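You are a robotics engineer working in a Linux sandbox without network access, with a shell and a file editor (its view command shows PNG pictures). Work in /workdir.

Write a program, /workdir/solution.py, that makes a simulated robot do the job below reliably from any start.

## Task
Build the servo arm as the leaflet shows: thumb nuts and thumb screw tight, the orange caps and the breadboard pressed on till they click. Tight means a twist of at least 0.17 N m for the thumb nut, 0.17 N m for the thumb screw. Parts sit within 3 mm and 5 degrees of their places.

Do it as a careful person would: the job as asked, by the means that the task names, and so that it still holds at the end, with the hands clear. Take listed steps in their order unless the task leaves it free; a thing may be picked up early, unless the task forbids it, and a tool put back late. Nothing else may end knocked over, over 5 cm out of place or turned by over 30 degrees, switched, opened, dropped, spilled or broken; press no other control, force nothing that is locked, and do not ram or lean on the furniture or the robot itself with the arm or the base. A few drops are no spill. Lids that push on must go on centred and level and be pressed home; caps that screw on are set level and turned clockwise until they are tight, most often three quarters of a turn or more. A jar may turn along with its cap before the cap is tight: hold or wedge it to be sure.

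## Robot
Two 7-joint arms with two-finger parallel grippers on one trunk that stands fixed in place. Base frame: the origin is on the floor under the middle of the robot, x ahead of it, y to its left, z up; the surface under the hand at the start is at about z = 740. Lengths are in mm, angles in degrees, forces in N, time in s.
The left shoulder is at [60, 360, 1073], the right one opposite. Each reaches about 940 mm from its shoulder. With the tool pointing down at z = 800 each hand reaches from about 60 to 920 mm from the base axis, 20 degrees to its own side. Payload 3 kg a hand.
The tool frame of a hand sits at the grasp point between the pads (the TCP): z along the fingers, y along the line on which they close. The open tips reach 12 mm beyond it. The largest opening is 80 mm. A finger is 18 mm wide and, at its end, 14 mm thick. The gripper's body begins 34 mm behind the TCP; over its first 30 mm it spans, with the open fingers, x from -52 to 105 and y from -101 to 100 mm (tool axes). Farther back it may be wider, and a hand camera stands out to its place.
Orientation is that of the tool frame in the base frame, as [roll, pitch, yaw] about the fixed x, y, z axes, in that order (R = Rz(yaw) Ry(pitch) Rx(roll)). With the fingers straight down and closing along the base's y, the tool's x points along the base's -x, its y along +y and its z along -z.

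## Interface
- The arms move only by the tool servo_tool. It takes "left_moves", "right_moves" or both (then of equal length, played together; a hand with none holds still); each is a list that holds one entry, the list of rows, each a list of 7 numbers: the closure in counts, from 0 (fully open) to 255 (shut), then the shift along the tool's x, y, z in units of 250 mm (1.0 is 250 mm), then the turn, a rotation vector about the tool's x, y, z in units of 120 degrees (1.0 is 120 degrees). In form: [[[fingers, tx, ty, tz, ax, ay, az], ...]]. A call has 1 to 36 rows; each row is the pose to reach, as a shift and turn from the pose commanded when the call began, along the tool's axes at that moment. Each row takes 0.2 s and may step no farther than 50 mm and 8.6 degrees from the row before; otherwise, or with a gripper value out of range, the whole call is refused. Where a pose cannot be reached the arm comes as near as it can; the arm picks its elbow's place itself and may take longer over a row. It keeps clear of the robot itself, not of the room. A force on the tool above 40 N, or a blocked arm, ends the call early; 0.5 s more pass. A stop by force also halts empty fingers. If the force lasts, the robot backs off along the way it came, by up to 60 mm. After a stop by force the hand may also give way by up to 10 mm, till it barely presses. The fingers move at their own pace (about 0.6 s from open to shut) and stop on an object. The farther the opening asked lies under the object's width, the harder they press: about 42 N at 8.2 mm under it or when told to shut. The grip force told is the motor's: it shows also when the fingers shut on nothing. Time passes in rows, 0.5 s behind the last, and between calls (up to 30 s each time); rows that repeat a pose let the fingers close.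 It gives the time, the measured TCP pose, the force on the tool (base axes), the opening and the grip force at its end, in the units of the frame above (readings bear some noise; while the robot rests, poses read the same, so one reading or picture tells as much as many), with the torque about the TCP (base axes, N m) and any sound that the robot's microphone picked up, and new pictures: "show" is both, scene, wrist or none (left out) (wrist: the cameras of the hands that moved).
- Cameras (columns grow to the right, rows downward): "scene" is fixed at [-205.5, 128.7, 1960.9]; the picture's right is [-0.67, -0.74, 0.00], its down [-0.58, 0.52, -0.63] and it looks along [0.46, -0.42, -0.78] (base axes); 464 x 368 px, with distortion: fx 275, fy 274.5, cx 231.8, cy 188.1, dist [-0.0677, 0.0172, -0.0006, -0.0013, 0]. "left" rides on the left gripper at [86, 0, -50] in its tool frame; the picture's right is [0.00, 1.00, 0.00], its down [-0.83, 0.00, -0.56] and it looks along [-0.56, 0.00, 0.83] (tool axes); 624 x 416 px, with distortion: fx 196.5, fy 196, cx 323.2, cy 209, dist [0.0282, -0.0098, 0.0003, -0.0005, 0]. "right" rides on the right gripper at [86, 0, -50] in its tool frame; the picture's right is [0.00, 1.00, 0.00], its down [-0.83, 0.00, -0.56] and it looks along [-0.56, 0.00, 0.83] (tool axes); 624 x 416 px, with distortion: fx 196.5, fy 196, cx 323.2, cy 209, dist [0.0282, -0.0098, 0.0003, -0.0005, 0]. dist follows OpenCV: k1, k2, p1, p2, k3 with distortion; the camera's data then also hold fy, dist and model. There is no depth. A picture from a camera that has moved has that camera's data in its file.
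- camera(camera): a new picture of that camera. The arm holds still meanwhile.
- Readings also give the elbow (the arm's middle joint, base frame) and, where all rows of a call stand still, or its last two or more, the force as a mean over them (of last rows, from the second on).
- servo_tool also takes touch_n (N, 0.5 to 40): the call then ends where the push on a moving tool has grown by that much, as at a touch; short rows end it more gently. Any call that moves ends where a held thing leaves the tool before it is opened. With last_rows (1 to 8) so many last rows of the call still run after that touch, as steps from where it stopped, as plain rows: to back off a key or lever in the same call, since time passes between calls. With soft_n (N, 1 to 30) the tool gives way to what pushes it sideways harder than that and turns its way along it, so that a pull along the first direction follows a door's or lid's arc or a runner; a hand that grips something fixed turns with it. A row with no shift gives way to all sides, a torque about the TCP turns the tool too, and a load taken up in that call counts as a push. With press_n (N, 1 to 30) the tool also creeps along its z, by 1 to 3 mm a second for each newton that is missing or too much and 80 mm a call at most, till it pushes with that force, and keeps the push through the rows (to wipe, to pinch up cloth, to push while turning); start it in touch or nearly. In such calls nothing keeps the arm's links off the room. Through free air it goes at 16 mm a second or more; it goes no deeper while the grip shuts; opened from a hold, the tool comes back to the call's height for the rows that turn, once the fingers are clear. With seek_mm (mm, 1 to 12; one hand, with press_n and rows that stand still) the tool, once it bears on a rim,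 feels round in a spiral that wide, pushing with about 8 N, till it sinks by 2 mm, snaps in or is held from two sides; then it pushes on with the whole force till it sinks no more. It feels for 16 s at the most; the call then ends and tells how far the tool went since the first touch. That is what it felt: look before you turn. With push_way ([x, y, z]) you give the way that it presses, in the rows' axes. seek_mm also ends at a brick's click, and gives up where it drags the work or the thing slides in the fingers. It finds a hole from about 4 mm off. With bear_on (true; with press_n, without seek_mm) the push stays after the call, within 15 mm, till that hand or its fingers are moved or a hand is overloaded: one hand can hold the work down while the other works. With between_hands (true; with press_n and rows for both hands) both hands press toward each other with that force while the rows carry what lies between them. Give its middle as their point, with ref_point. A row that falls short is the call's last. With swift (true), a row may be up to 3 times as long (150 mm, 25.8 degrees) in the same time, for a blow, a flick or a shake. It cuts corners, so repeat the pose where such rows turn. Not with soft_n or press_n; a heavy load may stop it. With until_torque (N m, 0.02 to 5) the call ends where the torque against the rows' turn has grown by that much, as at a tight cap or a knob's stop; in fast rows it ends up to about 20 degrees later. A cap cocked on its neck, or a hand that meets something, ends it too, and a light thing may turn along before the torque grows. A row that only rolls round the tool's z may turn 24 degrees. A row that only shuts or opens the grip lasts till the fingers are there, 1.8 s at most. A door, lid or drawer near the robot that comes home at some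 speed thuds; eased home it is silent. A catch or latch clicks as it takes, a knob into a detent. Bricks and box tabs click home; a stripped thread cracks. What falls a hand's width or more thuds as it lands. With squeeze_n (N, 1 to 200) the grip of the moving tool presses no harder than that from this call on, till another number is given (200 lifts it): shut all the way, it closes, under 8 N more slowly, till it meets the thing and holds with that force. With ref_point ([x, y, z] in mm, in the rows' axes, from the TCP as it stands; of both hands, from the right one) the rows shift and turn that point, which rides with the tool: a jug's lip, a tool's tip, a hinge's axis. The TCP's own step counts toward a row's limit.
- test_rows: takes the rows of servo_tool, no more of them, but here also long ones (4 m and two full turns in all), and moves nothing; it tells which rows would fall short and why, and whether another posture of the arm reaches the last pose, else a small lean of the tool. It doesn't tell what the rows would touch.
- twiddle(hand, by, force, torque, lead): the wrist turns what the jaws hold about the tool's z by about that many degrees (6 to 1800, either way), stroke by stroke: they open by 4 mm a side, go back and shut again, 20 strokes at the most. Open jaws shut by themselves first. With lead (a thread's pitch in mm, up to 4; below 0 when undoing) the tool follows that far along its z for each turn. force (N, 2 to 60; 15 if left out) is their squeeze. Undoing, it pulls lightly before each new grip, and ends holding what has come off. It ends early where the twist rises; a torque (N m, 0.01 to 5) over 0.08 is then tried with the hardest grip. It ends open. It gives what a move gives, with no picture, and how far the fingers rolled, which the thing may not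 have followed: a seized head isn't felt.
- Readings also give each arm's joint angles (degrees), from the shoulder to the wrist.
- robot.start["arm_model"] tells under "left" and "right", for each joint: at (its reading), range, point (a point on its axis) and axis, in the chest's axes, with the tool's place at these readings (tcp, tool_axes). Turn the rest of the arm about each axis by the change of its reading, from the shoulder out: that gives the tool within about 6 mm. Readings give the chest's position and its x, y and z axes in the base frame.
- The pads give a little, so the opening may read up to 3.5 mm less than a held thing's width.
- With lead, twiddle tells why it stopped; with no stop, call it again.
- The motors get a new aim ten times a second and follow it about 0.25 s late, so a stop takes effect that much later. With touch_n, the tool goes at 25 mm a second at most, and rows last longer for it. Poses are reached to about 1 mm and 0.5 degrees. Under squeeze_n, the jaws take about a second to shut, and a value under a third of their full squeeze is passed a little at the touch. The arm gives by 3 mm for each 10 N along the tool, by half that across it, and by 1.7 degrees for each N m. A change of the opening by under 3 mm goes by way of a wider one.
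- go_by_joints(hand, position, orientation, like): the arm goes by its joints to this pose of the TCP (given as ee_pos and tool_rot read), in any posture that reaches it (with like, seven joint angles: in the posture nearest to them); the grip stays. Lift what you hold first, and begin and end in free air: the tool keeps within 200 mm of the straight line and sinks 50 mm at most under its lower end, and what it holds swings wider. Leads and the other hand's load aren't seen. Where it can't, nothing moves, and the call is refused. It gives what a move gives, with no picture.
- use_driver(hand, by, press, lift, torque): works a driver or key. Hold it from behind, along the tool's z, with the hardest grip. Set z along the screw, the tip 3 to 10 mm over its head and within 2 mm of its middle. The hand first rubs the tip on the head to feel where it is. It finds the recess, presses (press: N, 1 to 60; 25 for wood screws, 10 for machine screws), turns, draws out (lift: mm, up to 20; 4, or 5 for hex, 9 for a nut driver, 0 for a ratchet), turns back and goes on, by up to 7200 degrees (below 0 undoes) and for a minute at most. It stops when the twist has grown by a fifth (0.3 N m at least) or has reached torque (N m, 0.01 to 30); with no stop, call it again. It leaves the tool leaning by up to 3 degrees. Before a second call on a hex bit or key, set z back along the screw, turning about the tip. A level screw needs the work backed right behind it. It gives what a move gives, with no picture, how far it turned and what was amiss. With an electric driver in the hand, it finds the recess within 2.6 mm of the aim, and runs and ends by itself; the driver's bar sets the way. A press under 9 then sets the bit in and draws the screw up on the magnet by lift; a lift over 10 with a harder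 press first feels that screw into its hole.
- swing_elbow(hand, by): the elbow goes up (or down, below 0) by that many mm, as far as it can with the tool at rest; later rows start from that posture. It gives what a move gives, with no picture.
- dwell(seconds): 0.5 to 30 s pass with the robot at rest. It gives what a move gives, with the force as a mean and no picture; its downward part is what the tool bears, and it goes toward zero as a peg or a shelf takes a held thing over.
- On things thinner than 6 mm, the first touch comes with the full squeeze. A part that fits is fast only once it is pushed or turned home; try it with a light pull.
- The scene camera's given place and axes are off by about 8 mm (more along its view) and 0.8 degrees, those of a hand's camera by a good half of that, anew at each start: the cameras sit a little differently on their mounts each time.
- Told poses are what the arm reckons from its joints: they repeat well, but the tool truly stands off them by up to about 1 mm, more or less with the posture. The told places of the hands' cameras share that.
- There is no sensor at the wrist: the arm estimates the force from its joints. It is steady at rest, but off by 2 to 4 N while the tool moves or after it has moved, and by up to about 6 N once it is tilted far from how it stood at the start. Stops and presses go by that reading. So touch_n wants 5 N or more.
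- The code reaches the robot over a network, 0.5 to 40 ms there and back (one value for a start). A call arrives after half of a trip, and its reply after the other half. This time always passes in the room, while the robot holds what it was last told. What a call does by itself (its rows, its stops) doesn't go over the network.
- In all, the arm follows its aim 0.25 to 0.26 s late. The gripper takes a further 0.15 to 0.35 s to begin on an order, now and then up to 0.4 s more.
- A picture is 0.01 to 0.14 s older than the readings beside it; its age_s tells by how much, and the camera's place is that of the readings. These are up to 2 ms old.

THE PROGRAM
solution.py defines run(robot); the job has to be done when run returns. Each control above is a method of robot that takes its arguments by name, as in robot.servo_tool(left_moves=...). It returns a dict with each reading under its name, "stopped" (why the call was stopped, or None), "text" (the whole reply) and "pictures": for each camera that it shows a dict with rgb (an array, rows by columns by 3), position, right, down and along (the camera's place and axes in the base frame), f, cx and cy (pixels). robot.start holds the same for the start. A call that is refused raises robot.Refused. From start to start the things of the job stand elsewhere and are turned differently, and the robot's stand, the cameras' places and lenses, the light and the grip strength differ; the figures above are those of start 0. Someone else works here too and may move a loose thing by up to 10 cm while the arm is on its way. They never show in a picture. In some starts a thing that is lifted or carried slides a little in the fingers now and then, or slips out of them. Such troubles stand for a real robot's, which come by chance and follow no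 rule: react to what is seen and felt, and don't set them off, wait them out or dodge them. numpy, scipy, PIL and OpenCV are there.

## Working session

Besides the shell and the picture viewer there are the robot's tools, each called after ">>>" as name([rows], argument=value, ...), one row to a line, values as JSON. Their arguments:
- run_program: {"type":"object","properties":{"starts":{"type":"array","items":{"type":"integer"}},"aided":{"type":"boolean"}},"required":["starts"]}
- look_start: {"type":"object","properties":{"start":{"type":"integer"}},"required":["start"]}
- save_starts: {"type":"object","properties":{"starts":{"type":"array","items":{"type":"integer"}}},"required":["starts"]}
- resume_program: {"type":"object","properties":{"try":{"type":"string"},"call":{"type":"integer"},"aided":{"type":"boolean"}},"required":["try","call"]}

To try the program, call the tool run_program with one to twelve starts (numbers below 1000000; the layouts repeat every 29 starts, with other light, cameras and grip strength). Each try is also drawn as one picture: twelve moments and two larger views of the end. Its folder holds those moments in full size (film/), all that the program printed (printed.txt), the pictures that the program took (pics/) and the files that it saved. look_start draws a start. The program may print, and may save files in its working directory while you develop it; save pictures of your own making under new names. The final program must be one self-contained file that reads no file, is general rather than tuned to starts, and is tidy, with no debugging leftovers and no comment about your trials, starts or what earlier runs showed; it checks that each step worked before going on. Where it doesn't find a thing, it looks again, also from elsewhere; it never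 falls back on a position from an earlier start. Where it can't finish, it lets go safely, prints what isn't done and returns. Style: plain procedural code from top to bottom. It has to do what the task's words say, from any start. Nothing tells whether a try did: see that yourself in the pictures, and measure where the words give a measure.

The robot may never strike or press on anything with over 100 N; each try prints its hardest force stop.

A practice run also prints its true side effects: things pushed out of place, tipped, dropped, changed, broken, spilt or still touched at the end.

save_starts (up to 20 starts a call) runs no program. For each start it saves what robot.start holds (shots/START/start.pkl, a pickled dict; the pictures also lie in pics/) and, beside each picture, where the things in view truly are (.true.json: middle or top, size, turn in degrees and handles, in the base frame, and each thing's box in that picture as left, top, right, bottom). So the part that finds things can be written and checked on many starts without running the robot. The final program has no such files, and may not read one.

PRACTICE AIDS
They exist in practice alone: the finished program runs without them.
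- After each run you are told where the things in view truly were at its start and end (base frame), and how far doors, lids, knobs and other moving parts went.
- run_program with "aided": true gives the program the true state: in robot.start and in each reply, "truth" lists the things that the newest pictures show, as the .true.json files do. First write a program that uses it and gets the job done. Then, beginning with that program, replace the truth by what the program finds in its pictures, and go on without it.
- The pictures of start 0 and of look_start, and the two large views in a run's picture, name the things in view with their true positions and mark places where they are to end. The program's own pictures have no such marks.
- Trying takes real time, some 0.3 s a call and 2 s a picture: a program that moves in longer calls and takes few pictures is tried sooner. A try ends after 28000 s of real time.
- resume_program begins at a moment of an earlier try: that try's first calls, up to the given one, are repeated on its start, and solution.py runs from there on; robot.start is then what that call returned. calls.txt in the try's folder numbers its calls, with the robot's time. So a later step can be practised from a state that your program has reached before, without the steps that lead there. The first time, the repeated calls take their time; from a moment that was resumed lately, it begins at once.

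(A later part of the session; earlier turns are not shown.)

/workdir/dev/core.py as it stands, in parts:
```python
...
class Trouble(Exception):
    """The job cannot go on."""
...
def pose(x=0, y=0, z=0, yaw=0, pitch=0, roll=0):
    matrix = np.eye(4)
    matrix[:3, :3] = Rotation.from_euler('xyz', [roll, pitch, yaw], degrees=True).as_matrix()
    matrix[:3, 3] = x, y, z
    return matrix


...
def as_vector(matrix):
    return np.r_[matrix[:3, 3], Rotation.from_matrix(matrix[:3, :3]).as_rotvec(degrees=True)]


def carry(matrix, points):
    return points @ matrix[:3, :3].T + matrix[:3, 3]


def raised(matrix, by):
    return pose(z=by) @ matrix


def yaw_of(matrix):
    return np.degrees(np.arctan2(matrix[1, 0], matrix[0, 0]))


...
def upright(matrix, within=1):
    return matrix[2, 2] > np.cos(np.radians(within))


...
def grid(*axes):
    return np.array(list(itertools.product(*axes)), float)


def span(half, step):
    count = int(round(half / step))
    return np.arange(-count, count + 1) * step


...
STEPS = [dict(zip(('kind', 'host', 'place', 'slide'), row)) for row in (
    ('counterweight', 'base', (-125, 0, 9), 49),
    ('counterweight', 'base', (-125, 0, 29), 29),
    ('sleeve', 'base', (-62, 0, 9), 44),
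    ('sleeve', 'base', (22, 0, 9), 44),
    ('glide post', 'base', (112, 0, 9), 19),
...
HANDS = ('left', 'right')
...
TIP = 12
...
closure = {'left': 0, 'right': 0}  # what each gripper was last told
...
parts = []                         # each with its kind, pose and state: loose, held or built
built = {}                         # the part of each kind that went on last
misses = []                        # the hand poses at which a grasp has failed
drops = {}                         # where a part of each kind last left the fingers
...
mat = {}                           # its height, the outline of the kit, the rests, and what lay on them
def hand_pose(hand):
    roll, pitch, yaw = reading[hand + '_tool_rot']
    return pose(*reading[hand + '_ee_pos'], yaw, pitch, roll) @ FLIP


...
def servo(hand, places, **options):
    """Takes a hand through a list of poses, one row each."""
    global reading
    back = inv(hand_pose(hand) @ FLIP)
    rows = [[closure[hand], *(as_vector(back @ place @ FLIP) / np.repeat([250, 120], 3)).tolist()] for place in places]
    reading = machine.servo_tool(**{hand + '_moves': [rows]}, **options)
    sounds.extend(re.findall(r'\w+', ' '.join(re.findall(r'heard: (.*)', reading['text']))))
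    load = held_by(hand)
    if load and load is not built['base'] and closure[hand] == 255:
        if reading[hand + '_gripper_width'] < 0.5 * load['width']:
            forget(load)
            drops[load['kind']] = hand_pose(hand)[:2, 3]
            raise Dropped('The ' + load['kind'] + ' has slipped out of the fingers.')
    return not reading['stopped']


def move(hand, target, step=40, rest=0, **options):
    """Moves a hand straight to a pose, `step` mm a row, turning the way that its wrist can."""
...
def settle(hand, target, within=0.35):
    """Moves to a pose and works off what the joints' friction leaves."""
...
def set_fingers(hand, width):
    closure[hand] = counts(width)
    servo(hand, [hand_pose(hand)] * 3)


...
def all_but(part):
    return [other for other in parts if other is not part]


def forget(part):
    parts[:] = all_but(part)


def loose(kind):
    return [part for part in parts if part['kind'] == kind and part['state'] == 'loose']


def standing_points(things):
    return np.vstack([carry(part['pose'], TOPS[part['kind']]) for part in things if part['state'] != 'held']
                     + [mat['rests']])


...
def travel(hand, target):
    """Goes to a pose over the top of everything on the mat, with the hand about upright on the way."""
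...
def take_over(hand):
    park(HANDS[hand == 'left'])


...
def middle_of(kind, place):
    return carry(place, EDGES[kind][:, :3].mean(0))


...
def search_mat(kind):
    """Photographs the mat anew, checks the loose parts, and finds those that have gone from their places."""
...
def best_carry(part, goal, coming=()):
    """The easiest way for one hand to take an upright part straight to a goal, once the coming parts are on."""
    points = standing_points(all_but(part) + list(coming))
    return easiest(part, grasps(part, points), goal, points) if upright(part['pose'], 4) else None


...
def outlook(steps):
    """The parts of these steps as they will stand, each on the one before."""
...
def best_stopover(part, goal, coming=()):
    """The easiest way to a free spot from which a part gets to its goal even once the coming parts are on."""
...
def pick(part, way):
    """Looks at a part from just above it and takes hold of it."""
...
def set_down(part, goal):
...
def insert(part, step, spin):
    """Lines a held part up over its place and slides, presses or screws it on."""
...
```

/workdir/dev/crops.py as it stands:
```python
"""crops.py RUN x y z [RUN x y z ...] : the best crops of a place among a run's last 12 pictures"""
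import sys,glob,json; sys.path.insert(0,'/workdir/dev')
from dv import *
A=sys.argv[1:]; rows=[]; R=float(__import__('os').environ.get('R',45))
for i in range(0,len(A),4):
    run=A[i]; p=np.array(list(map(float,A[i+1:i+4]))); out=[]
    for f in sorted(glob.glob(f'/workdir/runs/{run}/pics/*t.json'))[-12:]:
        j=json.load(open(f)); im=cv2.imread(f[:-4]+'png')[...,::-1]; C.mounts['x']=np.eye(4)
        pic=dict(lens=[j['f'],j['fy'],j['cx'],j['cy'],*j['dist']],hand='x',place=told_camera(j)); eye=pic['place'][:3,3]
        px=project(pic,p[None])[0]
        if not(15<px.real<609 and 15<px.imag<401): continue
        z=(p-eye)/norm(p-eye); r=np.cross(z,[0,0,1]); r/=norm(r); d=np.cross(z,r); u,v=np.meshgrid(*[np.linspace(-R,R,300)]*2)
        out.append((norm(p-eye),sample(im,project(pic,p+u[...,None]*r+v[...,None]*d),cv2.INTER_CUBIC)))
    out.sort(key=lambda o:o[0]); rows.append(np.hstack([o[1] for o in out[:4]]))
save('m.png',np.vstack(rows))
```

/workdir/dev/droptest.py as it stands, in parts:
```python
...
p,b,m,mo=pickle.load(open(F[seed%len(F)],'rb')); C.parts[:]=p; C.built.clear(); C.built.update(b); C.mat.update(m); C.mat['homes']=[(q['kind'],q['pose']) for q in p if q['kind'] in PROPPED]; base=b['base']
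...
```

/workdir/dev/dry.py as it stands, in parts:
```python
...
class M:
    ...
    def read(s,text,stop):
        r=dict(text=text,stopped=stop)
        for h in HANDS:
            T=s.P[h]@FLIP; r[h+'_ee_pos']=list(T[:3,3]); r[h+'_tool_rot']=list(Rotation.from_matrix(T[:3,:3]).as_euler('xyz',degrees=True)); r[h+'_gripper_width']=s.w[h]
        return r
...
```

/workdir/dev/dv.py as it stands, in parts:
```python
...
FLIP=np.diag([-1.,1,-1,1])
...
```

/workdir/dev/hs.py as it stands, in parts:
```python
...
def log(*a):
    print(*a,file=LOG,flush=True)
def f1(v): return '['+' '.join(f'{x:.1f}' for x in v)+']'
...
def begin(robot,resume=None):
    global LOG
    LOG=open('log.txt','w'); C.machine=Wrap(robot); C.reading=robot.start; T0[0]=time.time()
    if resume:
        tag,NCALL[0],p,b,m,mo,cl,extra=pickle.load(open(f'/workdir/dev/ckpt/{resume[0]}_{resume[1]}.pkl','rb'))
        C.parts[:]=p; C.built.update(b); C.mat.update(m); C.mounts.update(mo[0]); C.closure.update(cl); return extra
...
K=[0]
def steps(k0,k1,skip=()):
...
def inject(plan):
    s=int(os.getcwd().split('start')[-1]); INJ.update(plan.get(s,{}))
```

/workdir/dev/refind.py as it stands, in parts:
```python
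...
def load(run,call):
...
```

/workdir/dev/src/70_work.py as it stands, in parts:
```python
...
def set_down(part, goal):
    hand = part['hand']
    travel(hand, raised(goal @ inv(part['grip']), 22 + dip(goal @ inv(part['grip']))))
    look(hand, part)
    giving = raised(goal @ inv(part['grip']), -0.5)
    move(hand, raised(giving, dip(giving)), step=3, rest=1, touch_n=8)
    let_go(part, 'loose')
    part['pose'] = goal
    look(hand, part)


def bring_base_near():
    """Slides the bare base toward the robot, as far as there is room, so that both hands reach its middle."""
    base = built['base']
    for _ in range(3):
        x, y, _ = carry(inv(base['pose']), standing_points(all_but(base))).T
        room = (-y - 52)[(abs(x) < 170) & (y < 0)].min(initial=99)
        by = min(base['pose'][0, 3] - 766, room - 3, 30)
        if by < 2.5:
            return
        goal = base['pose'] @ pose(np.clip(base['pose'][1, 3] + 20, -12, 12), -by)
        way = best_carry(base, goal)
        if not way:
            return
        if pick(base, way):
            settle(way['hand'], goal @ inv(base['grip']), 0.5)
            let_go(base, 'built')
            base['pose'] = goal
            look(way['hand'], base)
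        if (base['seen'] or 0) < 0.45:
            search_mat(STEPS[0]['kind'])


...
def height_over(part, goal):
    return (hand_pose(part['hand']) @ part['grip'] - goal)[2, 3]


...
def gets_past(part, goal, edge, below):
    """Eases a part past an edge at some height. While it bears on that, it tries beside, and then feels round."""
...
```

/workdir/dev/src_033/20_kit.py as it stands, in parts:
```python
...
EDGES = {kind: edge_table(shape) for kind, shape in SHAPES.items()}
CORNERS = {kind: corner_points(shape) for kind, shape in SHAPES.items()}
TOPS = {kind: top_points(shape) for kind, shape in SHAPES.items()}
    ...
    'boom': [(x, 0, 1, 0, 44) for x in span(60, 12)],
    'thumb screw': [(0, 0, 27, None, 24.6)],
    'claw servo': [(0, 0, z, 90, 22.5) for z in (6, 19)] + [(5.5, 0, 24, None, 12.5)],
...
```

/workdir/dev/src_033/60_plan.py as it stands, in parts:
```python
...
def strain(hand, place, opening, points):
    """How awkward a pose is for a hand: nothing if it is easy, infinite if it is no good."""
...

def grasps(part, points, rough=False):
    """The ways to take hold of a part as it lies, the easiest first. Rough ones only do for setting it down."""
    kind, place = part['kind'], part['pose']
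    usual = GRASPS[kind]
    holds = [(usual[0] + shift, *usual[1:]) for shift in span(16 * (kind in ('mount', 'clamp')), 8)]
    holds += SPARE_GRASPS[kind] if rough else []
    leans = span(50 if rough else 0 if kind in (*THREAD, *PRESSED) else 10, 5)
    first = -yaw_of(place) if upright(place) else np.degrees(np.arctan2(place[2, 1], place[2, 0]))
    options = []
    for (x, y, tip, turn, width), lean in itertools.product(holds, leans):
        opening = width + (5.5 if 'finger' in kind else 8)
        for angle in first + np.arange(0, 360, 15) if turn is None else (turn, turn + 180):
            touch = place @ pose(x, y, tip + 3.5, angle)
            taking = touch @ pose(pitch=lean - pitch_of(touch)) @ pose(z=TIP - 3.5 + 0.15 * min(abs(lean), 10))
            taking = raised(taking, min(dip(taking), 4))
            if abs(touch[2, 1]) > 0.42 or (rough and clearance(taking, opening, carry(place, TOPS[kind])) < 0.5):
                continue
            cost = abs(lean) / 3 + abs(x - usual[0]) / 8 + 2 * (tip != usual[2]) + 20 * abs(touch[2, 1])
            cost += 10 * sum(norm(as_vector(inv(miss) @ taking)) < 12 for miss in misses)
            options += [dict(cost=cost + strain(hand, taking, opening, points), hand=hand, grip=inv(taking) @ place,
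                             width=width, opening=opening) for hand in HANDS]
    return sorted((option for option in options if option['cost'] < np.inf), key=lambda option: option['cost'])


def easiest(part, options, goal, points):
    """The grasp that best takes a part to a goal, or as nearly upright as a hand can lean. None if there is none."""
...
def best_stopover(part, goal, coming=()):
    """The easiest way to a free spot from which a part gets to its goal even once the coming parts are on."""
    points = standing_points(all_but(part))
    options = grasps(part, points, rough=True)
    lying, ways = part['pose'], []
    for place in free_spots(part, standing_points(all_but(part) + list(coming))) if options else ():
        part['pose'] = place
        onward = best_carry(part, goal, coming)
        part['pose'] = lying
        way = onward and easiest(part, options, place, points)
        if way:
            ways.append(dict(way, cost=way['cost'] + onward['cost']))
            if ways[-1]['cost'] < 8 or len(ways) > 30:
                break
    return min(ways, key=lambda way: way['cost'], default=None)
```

```bash
cd /workdir; cat dev/droptest.py; python3 - <<'EOT'
import pickle,glob,sys
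sys.path.insert(0,'/workdir/dev')
from dv import *
t=pickle.load(open('/workdir/dev/ckpt/033_start2_583.pkl','rb')); print([(k,p[:3,3].round()) for k,p in t[4]['homes']])
EOT
```

```text
import sys,time; sys.path.insert(0,'/workdir/dev')
from dv import *
import glob,copy
seed=int(sys.argv[1]); N=int(sys.argv[2]); only=sys.argv[3:]; F=sorted(glob.glob('/tmp/sv*.pkl'))
p,b,m,mo=pickle.load(open(F[seed%len(F)],'rb')); C.parts[:]=p; C.built.clear(); C.built.update(b); C.mat.update(m); C.mat['homes']=[(q['kind'],q['pose']) for q in p if q['kind'] in PROPPED]; base=b['base']
base['pose']=pose(769.5,-21,m['height'],-91)
def hmap(things):
    H=np.full((600,1000),m['height'],np.float32); px=lambda q:np.c_[q[:,1]+500,q[:,0]-450].round().astype(np.int32)
    for q in px(m['rests'][m['rests'][:,2]<m['height']+10]): cv2.circle(H,tuple(q.tolist()),1,m['height']+8,-1)
    H=cv2.morphologyEx(H,cv2.MORPH_CLOSE,np.ones((9,9)))
    S=sorted(((t['pose'][2,3]+s['high'],px(carry(t['pose'],np.insert(s['outline'],2,0,1)))) for t in things for s in SHAPES[t['kind']]),key=lambda a:a[0])
    for z,q in S: cv2.fillPoly(H,[q],float(z))
    return H
def rest(kind,H,x,y,yaw):
    U=np.vstack([top_points([dict(s,high=s['low'])]) for s in SHAPES[kind]]+[CORNERS[kind]]); c=np.average([np.r_[s['outline'].mean(0),(s['low']+s['high'])/2] for s in SHAPES[kind]],0,[cv2.contourArea(s['outline'].astype(np.float32))*(s['high']-s['low']) for s in SHAPES[kind]])
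    def at(v):
        P=nudge(np.r_[v[0],v[1],0,v[2],v[3],0])@pose(yaw=yaw)@pose(*-c); q=carry(P,U); z=(H[(q[:,0]-450).round().astype(int),(q[:,1]+500).round().astype(int)]-q[:,2]).max(); return z,raised(P,z)
    v=np.array([x,y,0,0.]); z=at(v)[0]; r=np.random.default_rng(0)
    for i in range(900):
        d=r.normal(0,1,4)*[0,0,1.5,1.5]; d[:2]=np.radians([d[3],-d[2]])*c[2]*r.uniform(0,2); z2=at(v+d)[0]
        if z2<z-1e-3 and norm((v+d)[2:])<100: v=v+d; z=z2
    P=at(v)[1]
    return pose(*P[:3,3],yaw_of(P)) if upright(P,4) else P
tot=bad=0; BAD=[]
for k,step in enumerate(STEPS):
    if step['kind']=='boom':
        q=loose('claw servo')[0]; com=outlook(STEPS[k:14]); q['pose']=best_stopover(q,com[-1]['pose'],com[:-1])['goal']
    g=seat(step,C.built[step['host']]); rng=np.random.default_rng(seed*100+k)
    ch,part=min(((best_carry(q,g),q) for q in loose(step['kind'])),key=lambda o:o[0]['cost'] if o[0] else np.inf)
    o=part['pose']; H=hmap(all_but(part)); out=[]; t0=time.time(); dy=wrap(yaw_of(ch['goal'])-yaw_of(o)) if ch else 0
    for n in range(N if not only or any(a in step['kind'] for a in only) else 0):
        s=rng.uniform(.1,1); xy=o[:2,3]*(1-s)+g[:2,3]*s+rng.normal(0,5,2); yaw=yaw_of(o)+s*dy+rng.normal(0,8)
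        part['pose']=P=rest(part['kind'],H,*xy,yaw); d=best_carry(part,g); c=d or best_stopover(part,g); tot+=1; t=np.degrees(np.arccos(min(1,P[2,2])))
        if not c:
            bad+=1; out.append(f"X{len(grasps(part,standing_points(all_but(part)),True))}({P[0,3]:.0f},{P[1,3]:.0f},{P[2,3]-m['height']:.0f},t{t:.0f})"); BAD.append(copy.deepcopy((C.parts,C.built,C.mat,[id(q) for q in C.parts].index(id(part)),g)))
        else: out.append('.' if d else f"s{c['cost']:.0f}"+(f"t{t:.0f}" if t>4 else ''))
    if out: print(step['kind'],*out,f'{time.time()-t0:.0f}s',flush=True)
    part.update(pose=g,state='built'); C.built[part['kind']]=part
print(bad,'of',tot); pickle.dump(BAD,open(f'/tmp/bad{seed}.pkl','wb'))
[('boom', array([621., -45., 757.])), ('clamp', array([691., -81., 757.])), ('mount', array([691.,  58., 757.])), ('cover', array([ 695., -305.,  757.])), ('thumb screw', array([ 620., -247.,  751.]))]
```

```bash
cd /workdir; R=22 python3 dev/crops.py 033_start2 620 -247 762 033_start5 619 -243 762; export OMP_NUM_THREADS=1 OPENBLAS_NUM_THREADS=1; (timeout 500 python3 dev/droptest.py 1 8 > /tmp/d1.txt 2>&1 &); timeout 500 python3 dev/droptest.py 2 8 > /tmp/d2.txt 2>&1; sleep 20; cat /tmp/d1.txt /tmp/d2.txt | cut -c1-200
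```

```text
counterweight s16t55 s41t90 . s6t33 s47t90 s36t90 s8t45 s3t12 9s
counterweight s6t48 . s12t53 s2t14 s6t12 s5t15 s7t48 s13t49 14s
sleeve . . . . . . . . 1s
sleeve . . . . . X0(708,169,-0,t0) . . 3s
glide post . s26t88 . s46t90 s21t100 . . . 40s
mount s11t25 . X0(745,26,21,t44) . s6t5 X0(747,18,18,t29) . . 3s
pan servo . . s8 X0(710,118,10,t90) . s12 s60t100 s11 3s
clamp X0(734,-26,23,t54) X0(736,-40,22,t46) . . s11 . X0(747,-22,27,t90) . 2s
thumb nut X0(750,59,14,t44) . s4 s6t44 . . s7 s2 4s
thumb nut s8t5 s8t7 s21t56 s4 s4 . s5t44 s7 9s
horn s9t33 s6 . . . s6t23 s10t35 . 7s
boom s9 X0(749,-63,56,t28) s11 . s16 X0(747,-76,31,t90) s5t14 s23 3s
thumb screw . . . . . s11t64 . X0(698,-124,2,t64) 4s
claw servo . X0(705,-136,6,t89) s6 s6 s36t91 . s6 s10 3s
right claw finger X0(757,-201,13,t91) X0(759,-209,12,t59) s46t99 s8t7 s36t100 X0(764,-212,8,t34) . . 3s
left claw finger X0(785,-203,13,t93) . . s28t12 X0(795,-205,9,t43) . s33t66 . 2s
cover s19t16 s28t48 s19 s8t8 . s10t23 s7t24 s21 6s
cap . s18 s5 . X0(725,-178,7,t90) s5t17 . . 5s
cap s19 s8 . X0(737,-186,4,t41) s13 X0(792,-126,16,t90) s18 . 8s
breadboard s0t20 s10t38 . . . . s3t17 s8t22 2s
20 of 160
counterweight s5t32 . . . . . s2t13 . 2s
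counterweight s12t49 s7t52 s42t90 . . s8t49 s0t12 s1t15 21s
sleeve . X0(684,133,8,t90) . X0(706,116,8,t90) . . . . 2s
sleeve . . . . . . . . 1s
glide post X0(757,58,17,t90) s3 s41t90 s2 s42t90 X0(756,62,18,t93) s52t90 s27t85 63s
mount s23t18 . . . X0(742,26,18,t32) . s25t23 . 3s
pan servo s5t25 . s56t100 s6t22 s9t12 . s59t100 s11 4s
clamp . X0(760,-19,48,t50) X0(758,-19,45,t49) X0(740,-28,27,t52) . s14 X0(746,-30,26,t71) . 2s
thumb nut . . s4t51 . s11 . s5t44 . 3s
thumb nut s4t9 . . . s4 . s4 s4 4s
horn . . s11t69 s25t85 s7t26 s6 s29t100 . 12s
boom s20 s23 . s17 X0(741,-57,27,t58) s12 s15 . 3s
thumb screw . . . . . . s15t64 . 6s
claw servo s13 s8 s8 s8 s9 s10 . s7 4s
right claw finger . s6t6 s7t6 s41t100 . s40t100 . X0(745,-180,19,t100) 2s
left claw finger s41t68 s23t14 . s29t80 X0(790,-195,12,t63) . . s17t7 4s
cover s7t13 s36t73 . s29t55 . s19 s12 s10t26 5s
cap X0(740,-154,16,t90) s12 s7t18 s7t26 s21t38 X0(724,-178,7,t90) . . 6s
cap s8t29 . s21 . . . . s14 6s
breadboard s2t16 . s10t40 . . s4t22 s21t89 . 3s
14 of 160
```

View /workdir/view/m.png

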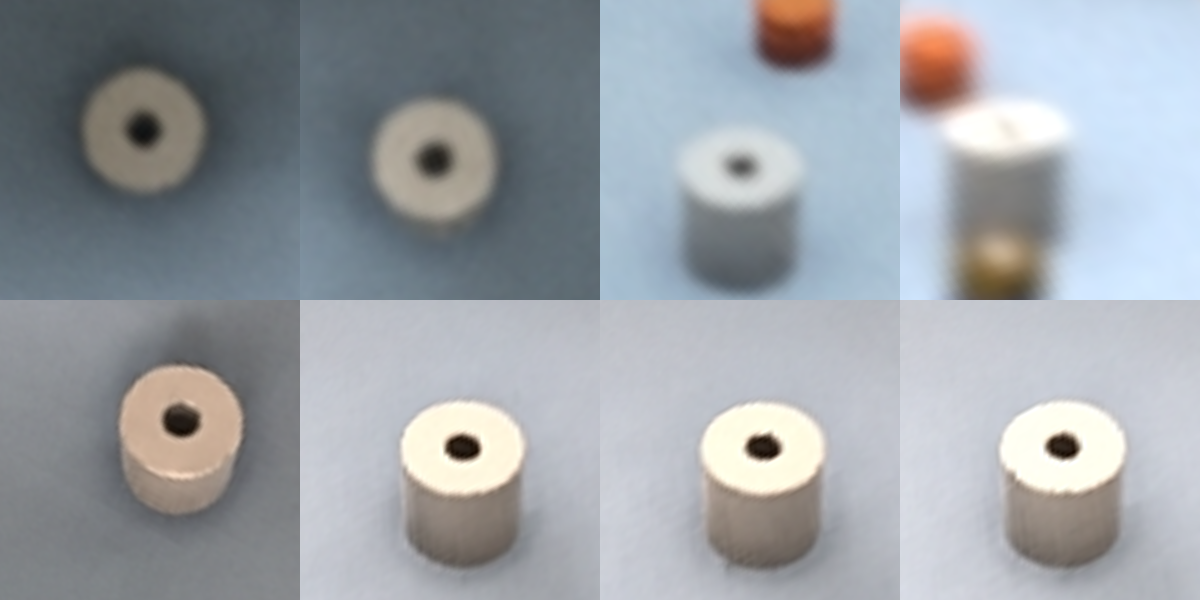

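```bash
cd /workdir; cat > /tmp/ed.py <<'EOT'
def sub(p,*pairs):
    p='/workdir/dev/src/'+p; s=open(p).read()
    for a,b in pairs:
        assert s.count(a)==1,(p,a,s.count(a))
        s=s.replace(a,b)
    open(p,'w').write(s)
EOT
python3 - <<'EOT'
import sys; sys.path.insert(0,'/tmp')
from ed import sub
sub('20_kit.py',("""    'thumb screw': [(0, 0, 27, None, 24.6)],""","""    'thumb screw': [(0, 0, 27, None, 24.6), (0, 0, 2, None, 4)],"""))
sub('60_plan.py',
("""        way = onward and easiest(part, options, place, points)
        if way:
""","""        way = onward and easiest(part, options, place, points)
        on_its_tip = way and part['kind'] == 'thumb screw' and upright(way['goal'], 45) and place[2, 3] == mat['height']
        if way and not on_its_tip:
"""),
("""    return min(ways, key=lambda way: way['cost'], default=None)
""","""    return min(ways, key=lambda way: way['cost'], default=None)


def best_drag(part):
    \"\"\"How to draw a part toward free room with the shut finger tips: the hand, its first pose and its last.\"\"\"
    kind, points = part['kind'], standing_points(all_but(part))
    own = carry(part['pose'], np.vstack([TOPS[kind], CORNERS[kind], EDGES[kind][:, :3]]))
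    middle, nearby = middle_of(kind, part['pose']), KDTree(points[:, :2])

    def crowding(shift):
        moved = own[::3] + shift
        near = nearby.query_ball_point(moved[:, :2], 7)
        return np.mean([(points[found, 2] > z + 1).any() for found, z in zip(near, moved[:, 2])])

    shifts = sorted((pose(yaw=heading)[:3, 0] * 36 for heading in range(0, 360, 20)),
                    key=lambda shift: sum(crowding(share * shift) for share in (0.15, 0.3, 0.6, 1, 1.5)))
    options = []
    for rank, shift in enumerate(shifts[:4]):
        for x, y, yaw in grid(span(16, 8), span(16, 8), range(0, 360, 30)):
            place = pose(middle[0] + x, middle[1] + y, 0, yaw)
            under = (abs(carry(inv(place), own)[:, :2]) < (7, 12)).all(1)
            if under.any():
                first = raised(place, own[under, 2].max() + TIP)
                last = pose(*shift) @ first
                cost = 3 * rank + np.hypot(x, y) / 3 + 10 * sum(norm(as_vector(inv(miss) @ first)) < 12 for miss in misses)
                options += [(cost + strain(hand, first, 0, points) + strain(hand, last, 0, points), hand, first, last)
                            for hand in HANDS]
    cost, *way = min(options, key=lambda option: option[0], default=[np.inf])
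    return way if cost < np.inf else None
"""))
sub('70_work.py',
("""    giving = raised(goal @ inv(part['grip']), -0.5)
""","""    giving = raised(goal @ inv(part['grip']), -0.5)
    if part['kind'] == 'thumb screw' and upright(goal):
        settle(hand, raised(giving, 18))
        gets_past(part, goal, 16, 14.3)
        giving = raised(hand_pose(hand), -0.5 - height_over(part, goal))
"""),
("""def bring_base_near():""","""def drag_out(part):
    \"\"\"Draws a part that no grasp reaches out of its corner, with the shut finger tips pressed lightly on it.\"\"\"
    way = best_drag(part)
    if not way:
        raise Trouble('cannot get at the ' + part['kind'])
    hand, first, last = way
    misses.append(first)
    take_over(hand)
    closure[hand] = 255
    travel(hand, raised(first, 20))
    move(hand, raised(first, -4), step=3, touch_n=6)
    servo(hand, [pose(*share * (last - first)[:3, 3]) @ hand_pose(hand) for share in np.linspace(0, 1, 15)], press_n=6)
    move(hand, raised(hand_pose(hand), 40), step=8)
    drops[part['kind']] = last[:2, 3]
    forget(part)
    search_mat(part['kind'])


def bring_base_near():"""),
("""    if not way:
        raise Trouble('cannot get at the ' + kind)
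    if not pick""","""    if not way:
        drag_out(part)
        return False
    if not pick"""))
EOT
bash dev/mk.sh; cat > /tmp/t3.py <<'EOT'
import sys,time; sys.path.insert(0,'/workdir/dev')
from dv import *
for seed in sys.argv[1:]:
  for P,b,m,i,g in pickle.load(open(f'/tmp/bad{seed}.pkl','rb')):
    C.parts[:]=P; C.built.update(b); C.mat.update(m); p=P[i]; t=time.time(); w=best_drag(p)
    print(p['kind'],middle_of(p['kind'],p['pose']).round(),round(np.degrees(np.arccos(p['pose'][2,2]))),w and (w[0],w[1][:3,3].round(),round(yaw_of(w[1])),(w[2]-w[1])[:2,3].round()),f'{time.time()-t:.0f}s',flush=True)
EOT
export OMP_NUM_THREADS=1 OPENBLAS_NUM_THREADS=1; (python3 /tmp/t3.py 1 > /tmp/d1.txt 2>&1 &); python3 /tmp/t3.py 2; sleep 25; cat /tmp/d1.txt
```

```text
sleeve [677. 123. 757.] 90 ('left', array([677., 123., 777.]), 0, array([-18.,  31.])) 1s
sleeve [708. 128. 757.] 90 ('left', array([708., 128., 777.]), -30, array([18., 31.])) 1s
glide post [741.  77. 766.] 90 ('left', array([741.,  69., 786.]), -120, array([ -6., -35.])) 1s
glide post [737.  78. 766.] 93 ('left', array([737.,  78., 786.]), -150, array([  6., -35.])) 1s
mount [741.  26. 770.] 32 ('left', array([741.,  26., 789.]), -60, array([-36.,   0.])) 1s
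clamp [756. -19. 800.] 50 ('right', array([756., -19., 828.]), 60, array([-36.,   0.])) 1s
clamp [754. -19. 797.] 49 ('right', array([754., -19., 825.]), 60, array([-36.,   0.])) 1s
clamp [736. -27. 779.] 52 ('right', array([736., -27., 807.]), 60, array([-28.,  23.])) 1s
clamp [741. -29. 776.] 71 ('right', array([741., -29., 806.]), 60, array([-36.,   0.])) 1s
boom [734. -84. 782.] 58 ('right', array([734., -84., 798.]), 60, array([-36.,   0.])) 1s
right claw finger [ 736. -169.  768.] 100 None 0s
left claw finger [ 798. -187.  768.] 63 None 0s
cap [ 735. -154.  765.] 90 None 0s
cap [ 721. -182.  756.] 90 None 0s
sleeve [708. 169. 761.] 0 ('left', array([716., 161., 785.]), 0, array([36.,  0.])) 0s
mount [743.  27. 773.] 44 ('left', array([743.,  27., 798.]), -60, array([-36.,   0.])) 1s
mount [745.  18. 769.] 29 ('left', array([745.,  18., 791.]), -60, array([-28.,  23.])) 1s
pan servo [686. 120. 759.] 90 ('left', array([686., 120., 781.]), -60, array([-6., 35.])) 1s
clamp [731. -27. 775.] 54 ('right', array([731., -27., 804.]), 60, array([-18.,  31.])) 1s
clamp [732. -41. 774.] 46 ('right', array([732., -41., 801.]), 60, array([-34., -12.])) 1s
clamp [742. -22. 776.] 90 ('right', array([742., -22., 806.]), 30, array([-34., -12.])) 1s
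thumb nut [746.  63. 769.] 44 ('left', array([738.,  63., 790.]), -30, array([-28.,  23.])) 1s
boom [747. -90. 815.] 28 ('right', array([747., -90., 826.]), 60, array([-34.,  12.])) 1s
boom [ 740. -104.  780.] 90 ('right', array([ 740., -104.,  814.]), 60, array([-18.,  31.])) 1s
thumb screw [ 701. -146.  762.] 64 ('right', array([ 685., -146.,  785.]), 30, array([-36.,   0.])) 1s
claw servo [ 688. -138.  755.] 89 ('right', array([ 680., -138.,  774.]), 0, array([-34., -12.])) 1s
right claw finger [ 747. -193.  765.] 91 ('right', array([ 739., -185.,  795.]), 30, array([-34., -12.])) 0s
right claw finger [ 751. -202.  770.] 59 ('right', array([ 751., -202.,  790.]), 90, array([-18., -31.])) 0s
right claw finger [ 761. -203.  766.] 34 None 0s
left claw finger [ 794. -193.  765.] 93 None 0s
left claw finger [ 800. -196.  767.] 43 None 0s
cap [ 721. -181.  756.] 90 None 0s
cap [ 735. -189.  757.] 41 None 0s
cap [ 796. -124.  765.] 90 None 0s
```

```bash
cd /workdir; python3 - <<'EOT'
import sys,re; sys.path.insert(0,'/tmp')
from ed import sub
p='/workdir/dev/src/60_plan.py'; s=open(p).read()
i=s.index("    options = []\n    for rank, shift")
s=s[:i]+'''    best, least = None, np.inf
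    for x, y, yaw, lean in grid(span(16, 8), span(16, 8), range(0, 360, 30), span(40, 20)):
        tips = pose(middle[0] + x, middle[1] + y, 0, yaw)
        under = (abs(carry(inv(tips), own)[:, :2]) < (3 if lean else 7, 12)).all(1)
        if not under.any():
            continue
        first = raised(tips, own[under, 2].max()) @ pose(pitch=lean) @ pose(9 * -np.sign(lean), 0, TIP)
        doubt = np.hypot(x, y) / 3 + abs(lean) / 5 + 10 * misses_near(first)
        for (rank, shift), hand in itertools.product(enumerate(shifts[:5]), HANDS):
            if doubt + 3 * rank < least:
                cost = doubt + 3 * rank + max(strain(hand, pose(*k * shift) @ first, 0, points) for k in (0, 0.5, 1))
                if cost < least:
                    best, least = (hand, first, shift), cost
    return best
'''
open(p,'w').write(s)
sub('60_plan.py',("""            cost += 10 * sum(norm(as_vector(inv(miss) @ taking)) < 12 for miss in misses)
""","""            cost += 10 * misses_near(taking)
"""),("""def grasps(part""","""def misses_near(place):
    return sum(norm(as_vector(inv(miss) @ place)) < 12 for miss in misses)


def grasps(part"""),
("the hand, its first pose and its last.","the hand, its first pose and the shift."))
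sub('70_work.py',("hand, first, last = way","hand, first, shift = way"),
("""    servo(hand, [pose(*share * (last - first)[:3, 3]) @ hand_pose(hand) for share in np.linspace(0, 1, 15)], press_n=6)
""","""    servo(hand, [pose(*share * shift) @ hand_pose(hand) for share in np.linspace(0, 1, 15)],
          press_n=6, push_way=(-hand_pose(hand) @ FLIP)[2, :3].tolist())
"""),("= last[:2, 3]","= hand_pose(hand)[:2, 3]"))
EOT
bash dev/mk.sh; sed -i 's/round(yaw_of(w\[1\])),(w\[2\]-w\[1\])\[:2,3\].round()/round(yaw_of(w[1])),round(pitch_of(w[1])),w[2][:2].round()/' /tmp/t3.py
python3 - <<'EOT'
import sys; sys.path.insert(0,'/workdir/dev')
from dv import *
for lean in (-40,40):
    f=pose(pitch=lean)@pose(9*-np.sign(lean),0,TIP); print(lean,carry(f,np.array([[9,0,-12],[-9,0,-12.]])).round(1))
EOT
export OMP_NUM_THREADS=1 OPENBLAS_NUM_THREADS=1; (python3 /tmp/t3.py 1 > /tmp/d1.txt 2>&1 &); python3 /tmp/t3.py 2 | sed 's/array//g'; sleep 45; cat /tmp/d1.txt | sed 's/array//g'
```

```text
-40 [[13.8  0.  11.6]
 [ 0.   0.   0. ]]
40 [[  0.    0.    0. ]
 [-13.8   0.   11.6]]
sleeve [677. 123. 757.] 90 ('right', ([669., 123., 777.]), 30, 0, ([-18.,  31.])) 0s
sleeve [708. 128. 757.] 90 ('left', ([708., 128., 777.]), -30, 0, ([18., 31.])) 0s
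glide post [741.  77. 766.] 90 ('left', ([741.,  69., 786.]), -120, 0, ([ -6., -35.])) 0s
glide post [737.  78. 766.] 93 ('left', ([737.,  78., 786.]), -150, 0, ([  6., -35.])) 0s
mount [741.  26. 770.] 32 ('left', ([741.,  26., 789.]), -60, 0, ([-36.,   0.])) 0s
clamp [756. -19. 800.] 50 ('right', ([756., -19., 828.]), 60, 0, ([-36.,   0.])) 0s
clamp [754. -19. 797.] 49 ('right', ([754., -19., 825.]), 60, 0, ([-36.,   0.])) 0s
clamp [736. -27. 779.] 52 ('right', ([736., -27., 807.]), 60, 0, ([-28.,  23.])) 0s
clamp [741. -29. 776.] 71 ('right', ([741., -29., 806.]), 60, 0, ([-36.,   0.])) 0s
boom [734. -84. 782.] 58 ('right', ([734., -84., 798.]), 60, 0, ([-36.,   0.])) 1s
right claw finger [ 736. -169.  768.] 100 ('right', ([ 738., -181.,  789.]), 60, -20, ([-36.,   0.])) 2s
left claw finger [ 798. -187.  768.] 63 None 7s
cap [ 735. -154.  765.] 90 ('left', ([ 726., -162.,  787.]), 180, 40, ([-18.,  31.])) 4s
cap [ 721. -182.  756.] 90 ('left', ([ 720., -182.,  778.]), 180, 40, ([-34.,  12.])) 2s
sleeve [708. 169. 761.] 0 ('left', ([716., 161., 785.]), 0, 0, ([36.,  0.])) 3s
mount [743.  27. 773.] 44 ('left', ([743.,  27., 798.]), -60, 0, ([-36.,   0.])) 0s
mount [745.  18. 769.] 29 ('left', ([745.,  18., 791.]), -60, 0, ([-28.,  23.])) 0s
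pan servo [686. 120. 759.] 90 ('left', ([686., 120., 781.]), -60, 0, ([-6., 35.])) 0s
clamp [731. -27. 775.] 54 ('right', ([731., -27., 804.]), 60, 0, ([-18.,  31.])) 0s
clamp [732. -41. 774.] 46 ('right', ([732., -41., 801.]), 60, 0, ([-34., -12.])) 0s
clamp [742. -22. 776.] 90 ('right', ([742., -22., 806.]), 30, 0, ([-34., -12.])) 0s
thumb nut [746.  63. 769.] 44 ('left', ([738.,  63., 790.]), -30, 0, ([-28.,  23.])) 0s
boom [747. -90. 815.] 28 ('right', ([747., -90., 826.]), 60, 0, ([-34.,  12.])) 1s
boom [ 740. -104.  780.] 90 ('right', ([ 740., -104.,  814.]), 60, 0, ([-18.,  31.])) 1s
thumb screw [ 701. -146.  762.] 64 ('right', ([ 705., -146.,  790.]), 0, -20, ([-36.,   0.])) 0s
claw servo [ 688. -138.  755.] 89 ('right', ([ 680., -138.,  774.]), 0, 0, ([-34., -12.])) 0s
right claw finger [ 747. -193.  765.] 91 ('right', ([ 750., -191.,  794.]), 30, -20, ([-34., -12.])) 1s
right claw finger [ 751. -202.  770.] 59 ('right', ([ 754., -198.,  793.]), 60, -20, ([-18., -31.])) 1s
right claw finger [ 761. -203.  766.] 34 ('right', ([ 763., -199.,  789.]), 60, -20, ([ -6., -35.])) 1s
left claw finger [ 794. -193.  765.] 93 None 7s
left claw finger [ 800. -196.  767.] 43 ('right', ([ 814., -208.,  768.]), 120, -20, ([  6., -35.])) 7s
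cap [ 721. -181.  756.] 90 ('left', ([ 720., -181.,  778.]), 180, 40, ([-34.,  12.])) 2s
cap [ 735. -189.  757.] 41 ('right', ([ 726., -189.,  780.]), 180, 40, ([-28., -23.])) 4s
cap [ 796. -124.  765.] 90 None 4s
```

```bash
cd /workdir; awk 'length>120' dev/core.py; cat >> dev/hs.py <<'EOT'

_drag=C.drag_out
def drag_out(part):
    log('  DRAG',part['kind'],f1(C.middle_of(part['kind'],part['pose'])),'tilt',round(np.degrees(np.arccos(min(1,part['pose'][2,2])))),NCALL[0]); _drag(part)
C.drag_out=drag_out
def drill(k,at,lean,rounds=6):
    """take step k's part early, drop it at `at`, and bring it back on its feet"""
    step=STEPS[k]; kind=step['kind']; goal=outlook(STEPS)[k]['pose']; K[0]=k
    part=loose(kind)[0]; way=best_carry(part,goal); assert C.pick(part,way); h=way['hand']
    C.travel(h,pose(*at,yaw_of(hand_pose(h)),lean)); C.set_fingers(h,50); forget(part); C.drops[kind]=np.array(at[:2]); C.search_mat(kind)
    for _ in range(rounds):
        try:
            if not loose(kind): C.search_mat(kind)
            part=loose(kind)[-1]; log('  DRILL',kind,f1(part['pose'][:3,3]),'tilt',round(np.degrees(np.arccos(min(1,part['pose'][2,2])))),part.get('seen'))
            way=best_carry(part,goal)
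            if way:
                if C.pick(part,way): C.set_down(part,part['origin']); log('  DRILL OK'); return
                forget(part); C.search_mat(kind); continue
            way=best_stopover(part,goal)
            if not way: C.drag_out(part)
            elif C.pick(part,way): C.set_down(part,way['goal'])
            else: forget(part); C.search_mat(kind)
        except C.Dropped: C.search_mat(kind)
    log('  DRILL FAILED')
EOT
cat > solution.py <<'EOT'
import sys
sys.path.insert(0,'/workdir/dev')
from hs import *
def run(robot):
    inject({7:{2:.85,5:.74,7:.62},8:{3:.9,4:.7,5:.82,7:.75},9:{10:.8,11:.6,14:.7,17:.7},10:{6:.7,12:.8,13:.7,16:.8},11:{8:.85,11:.8,15:.7,18:.85,19:.85}})
    begin(robot); s=int(os.getcwd().split('start')[-1])
    if s==6:
        steps(-2,0)
        for at,lean in (((640,-310,885),0),((610,-290,870),35)): drill(12,at,lean)
    else: steps(-2,8 if s in (7,8) else 20)
EOT
```

```text
(no output)
```

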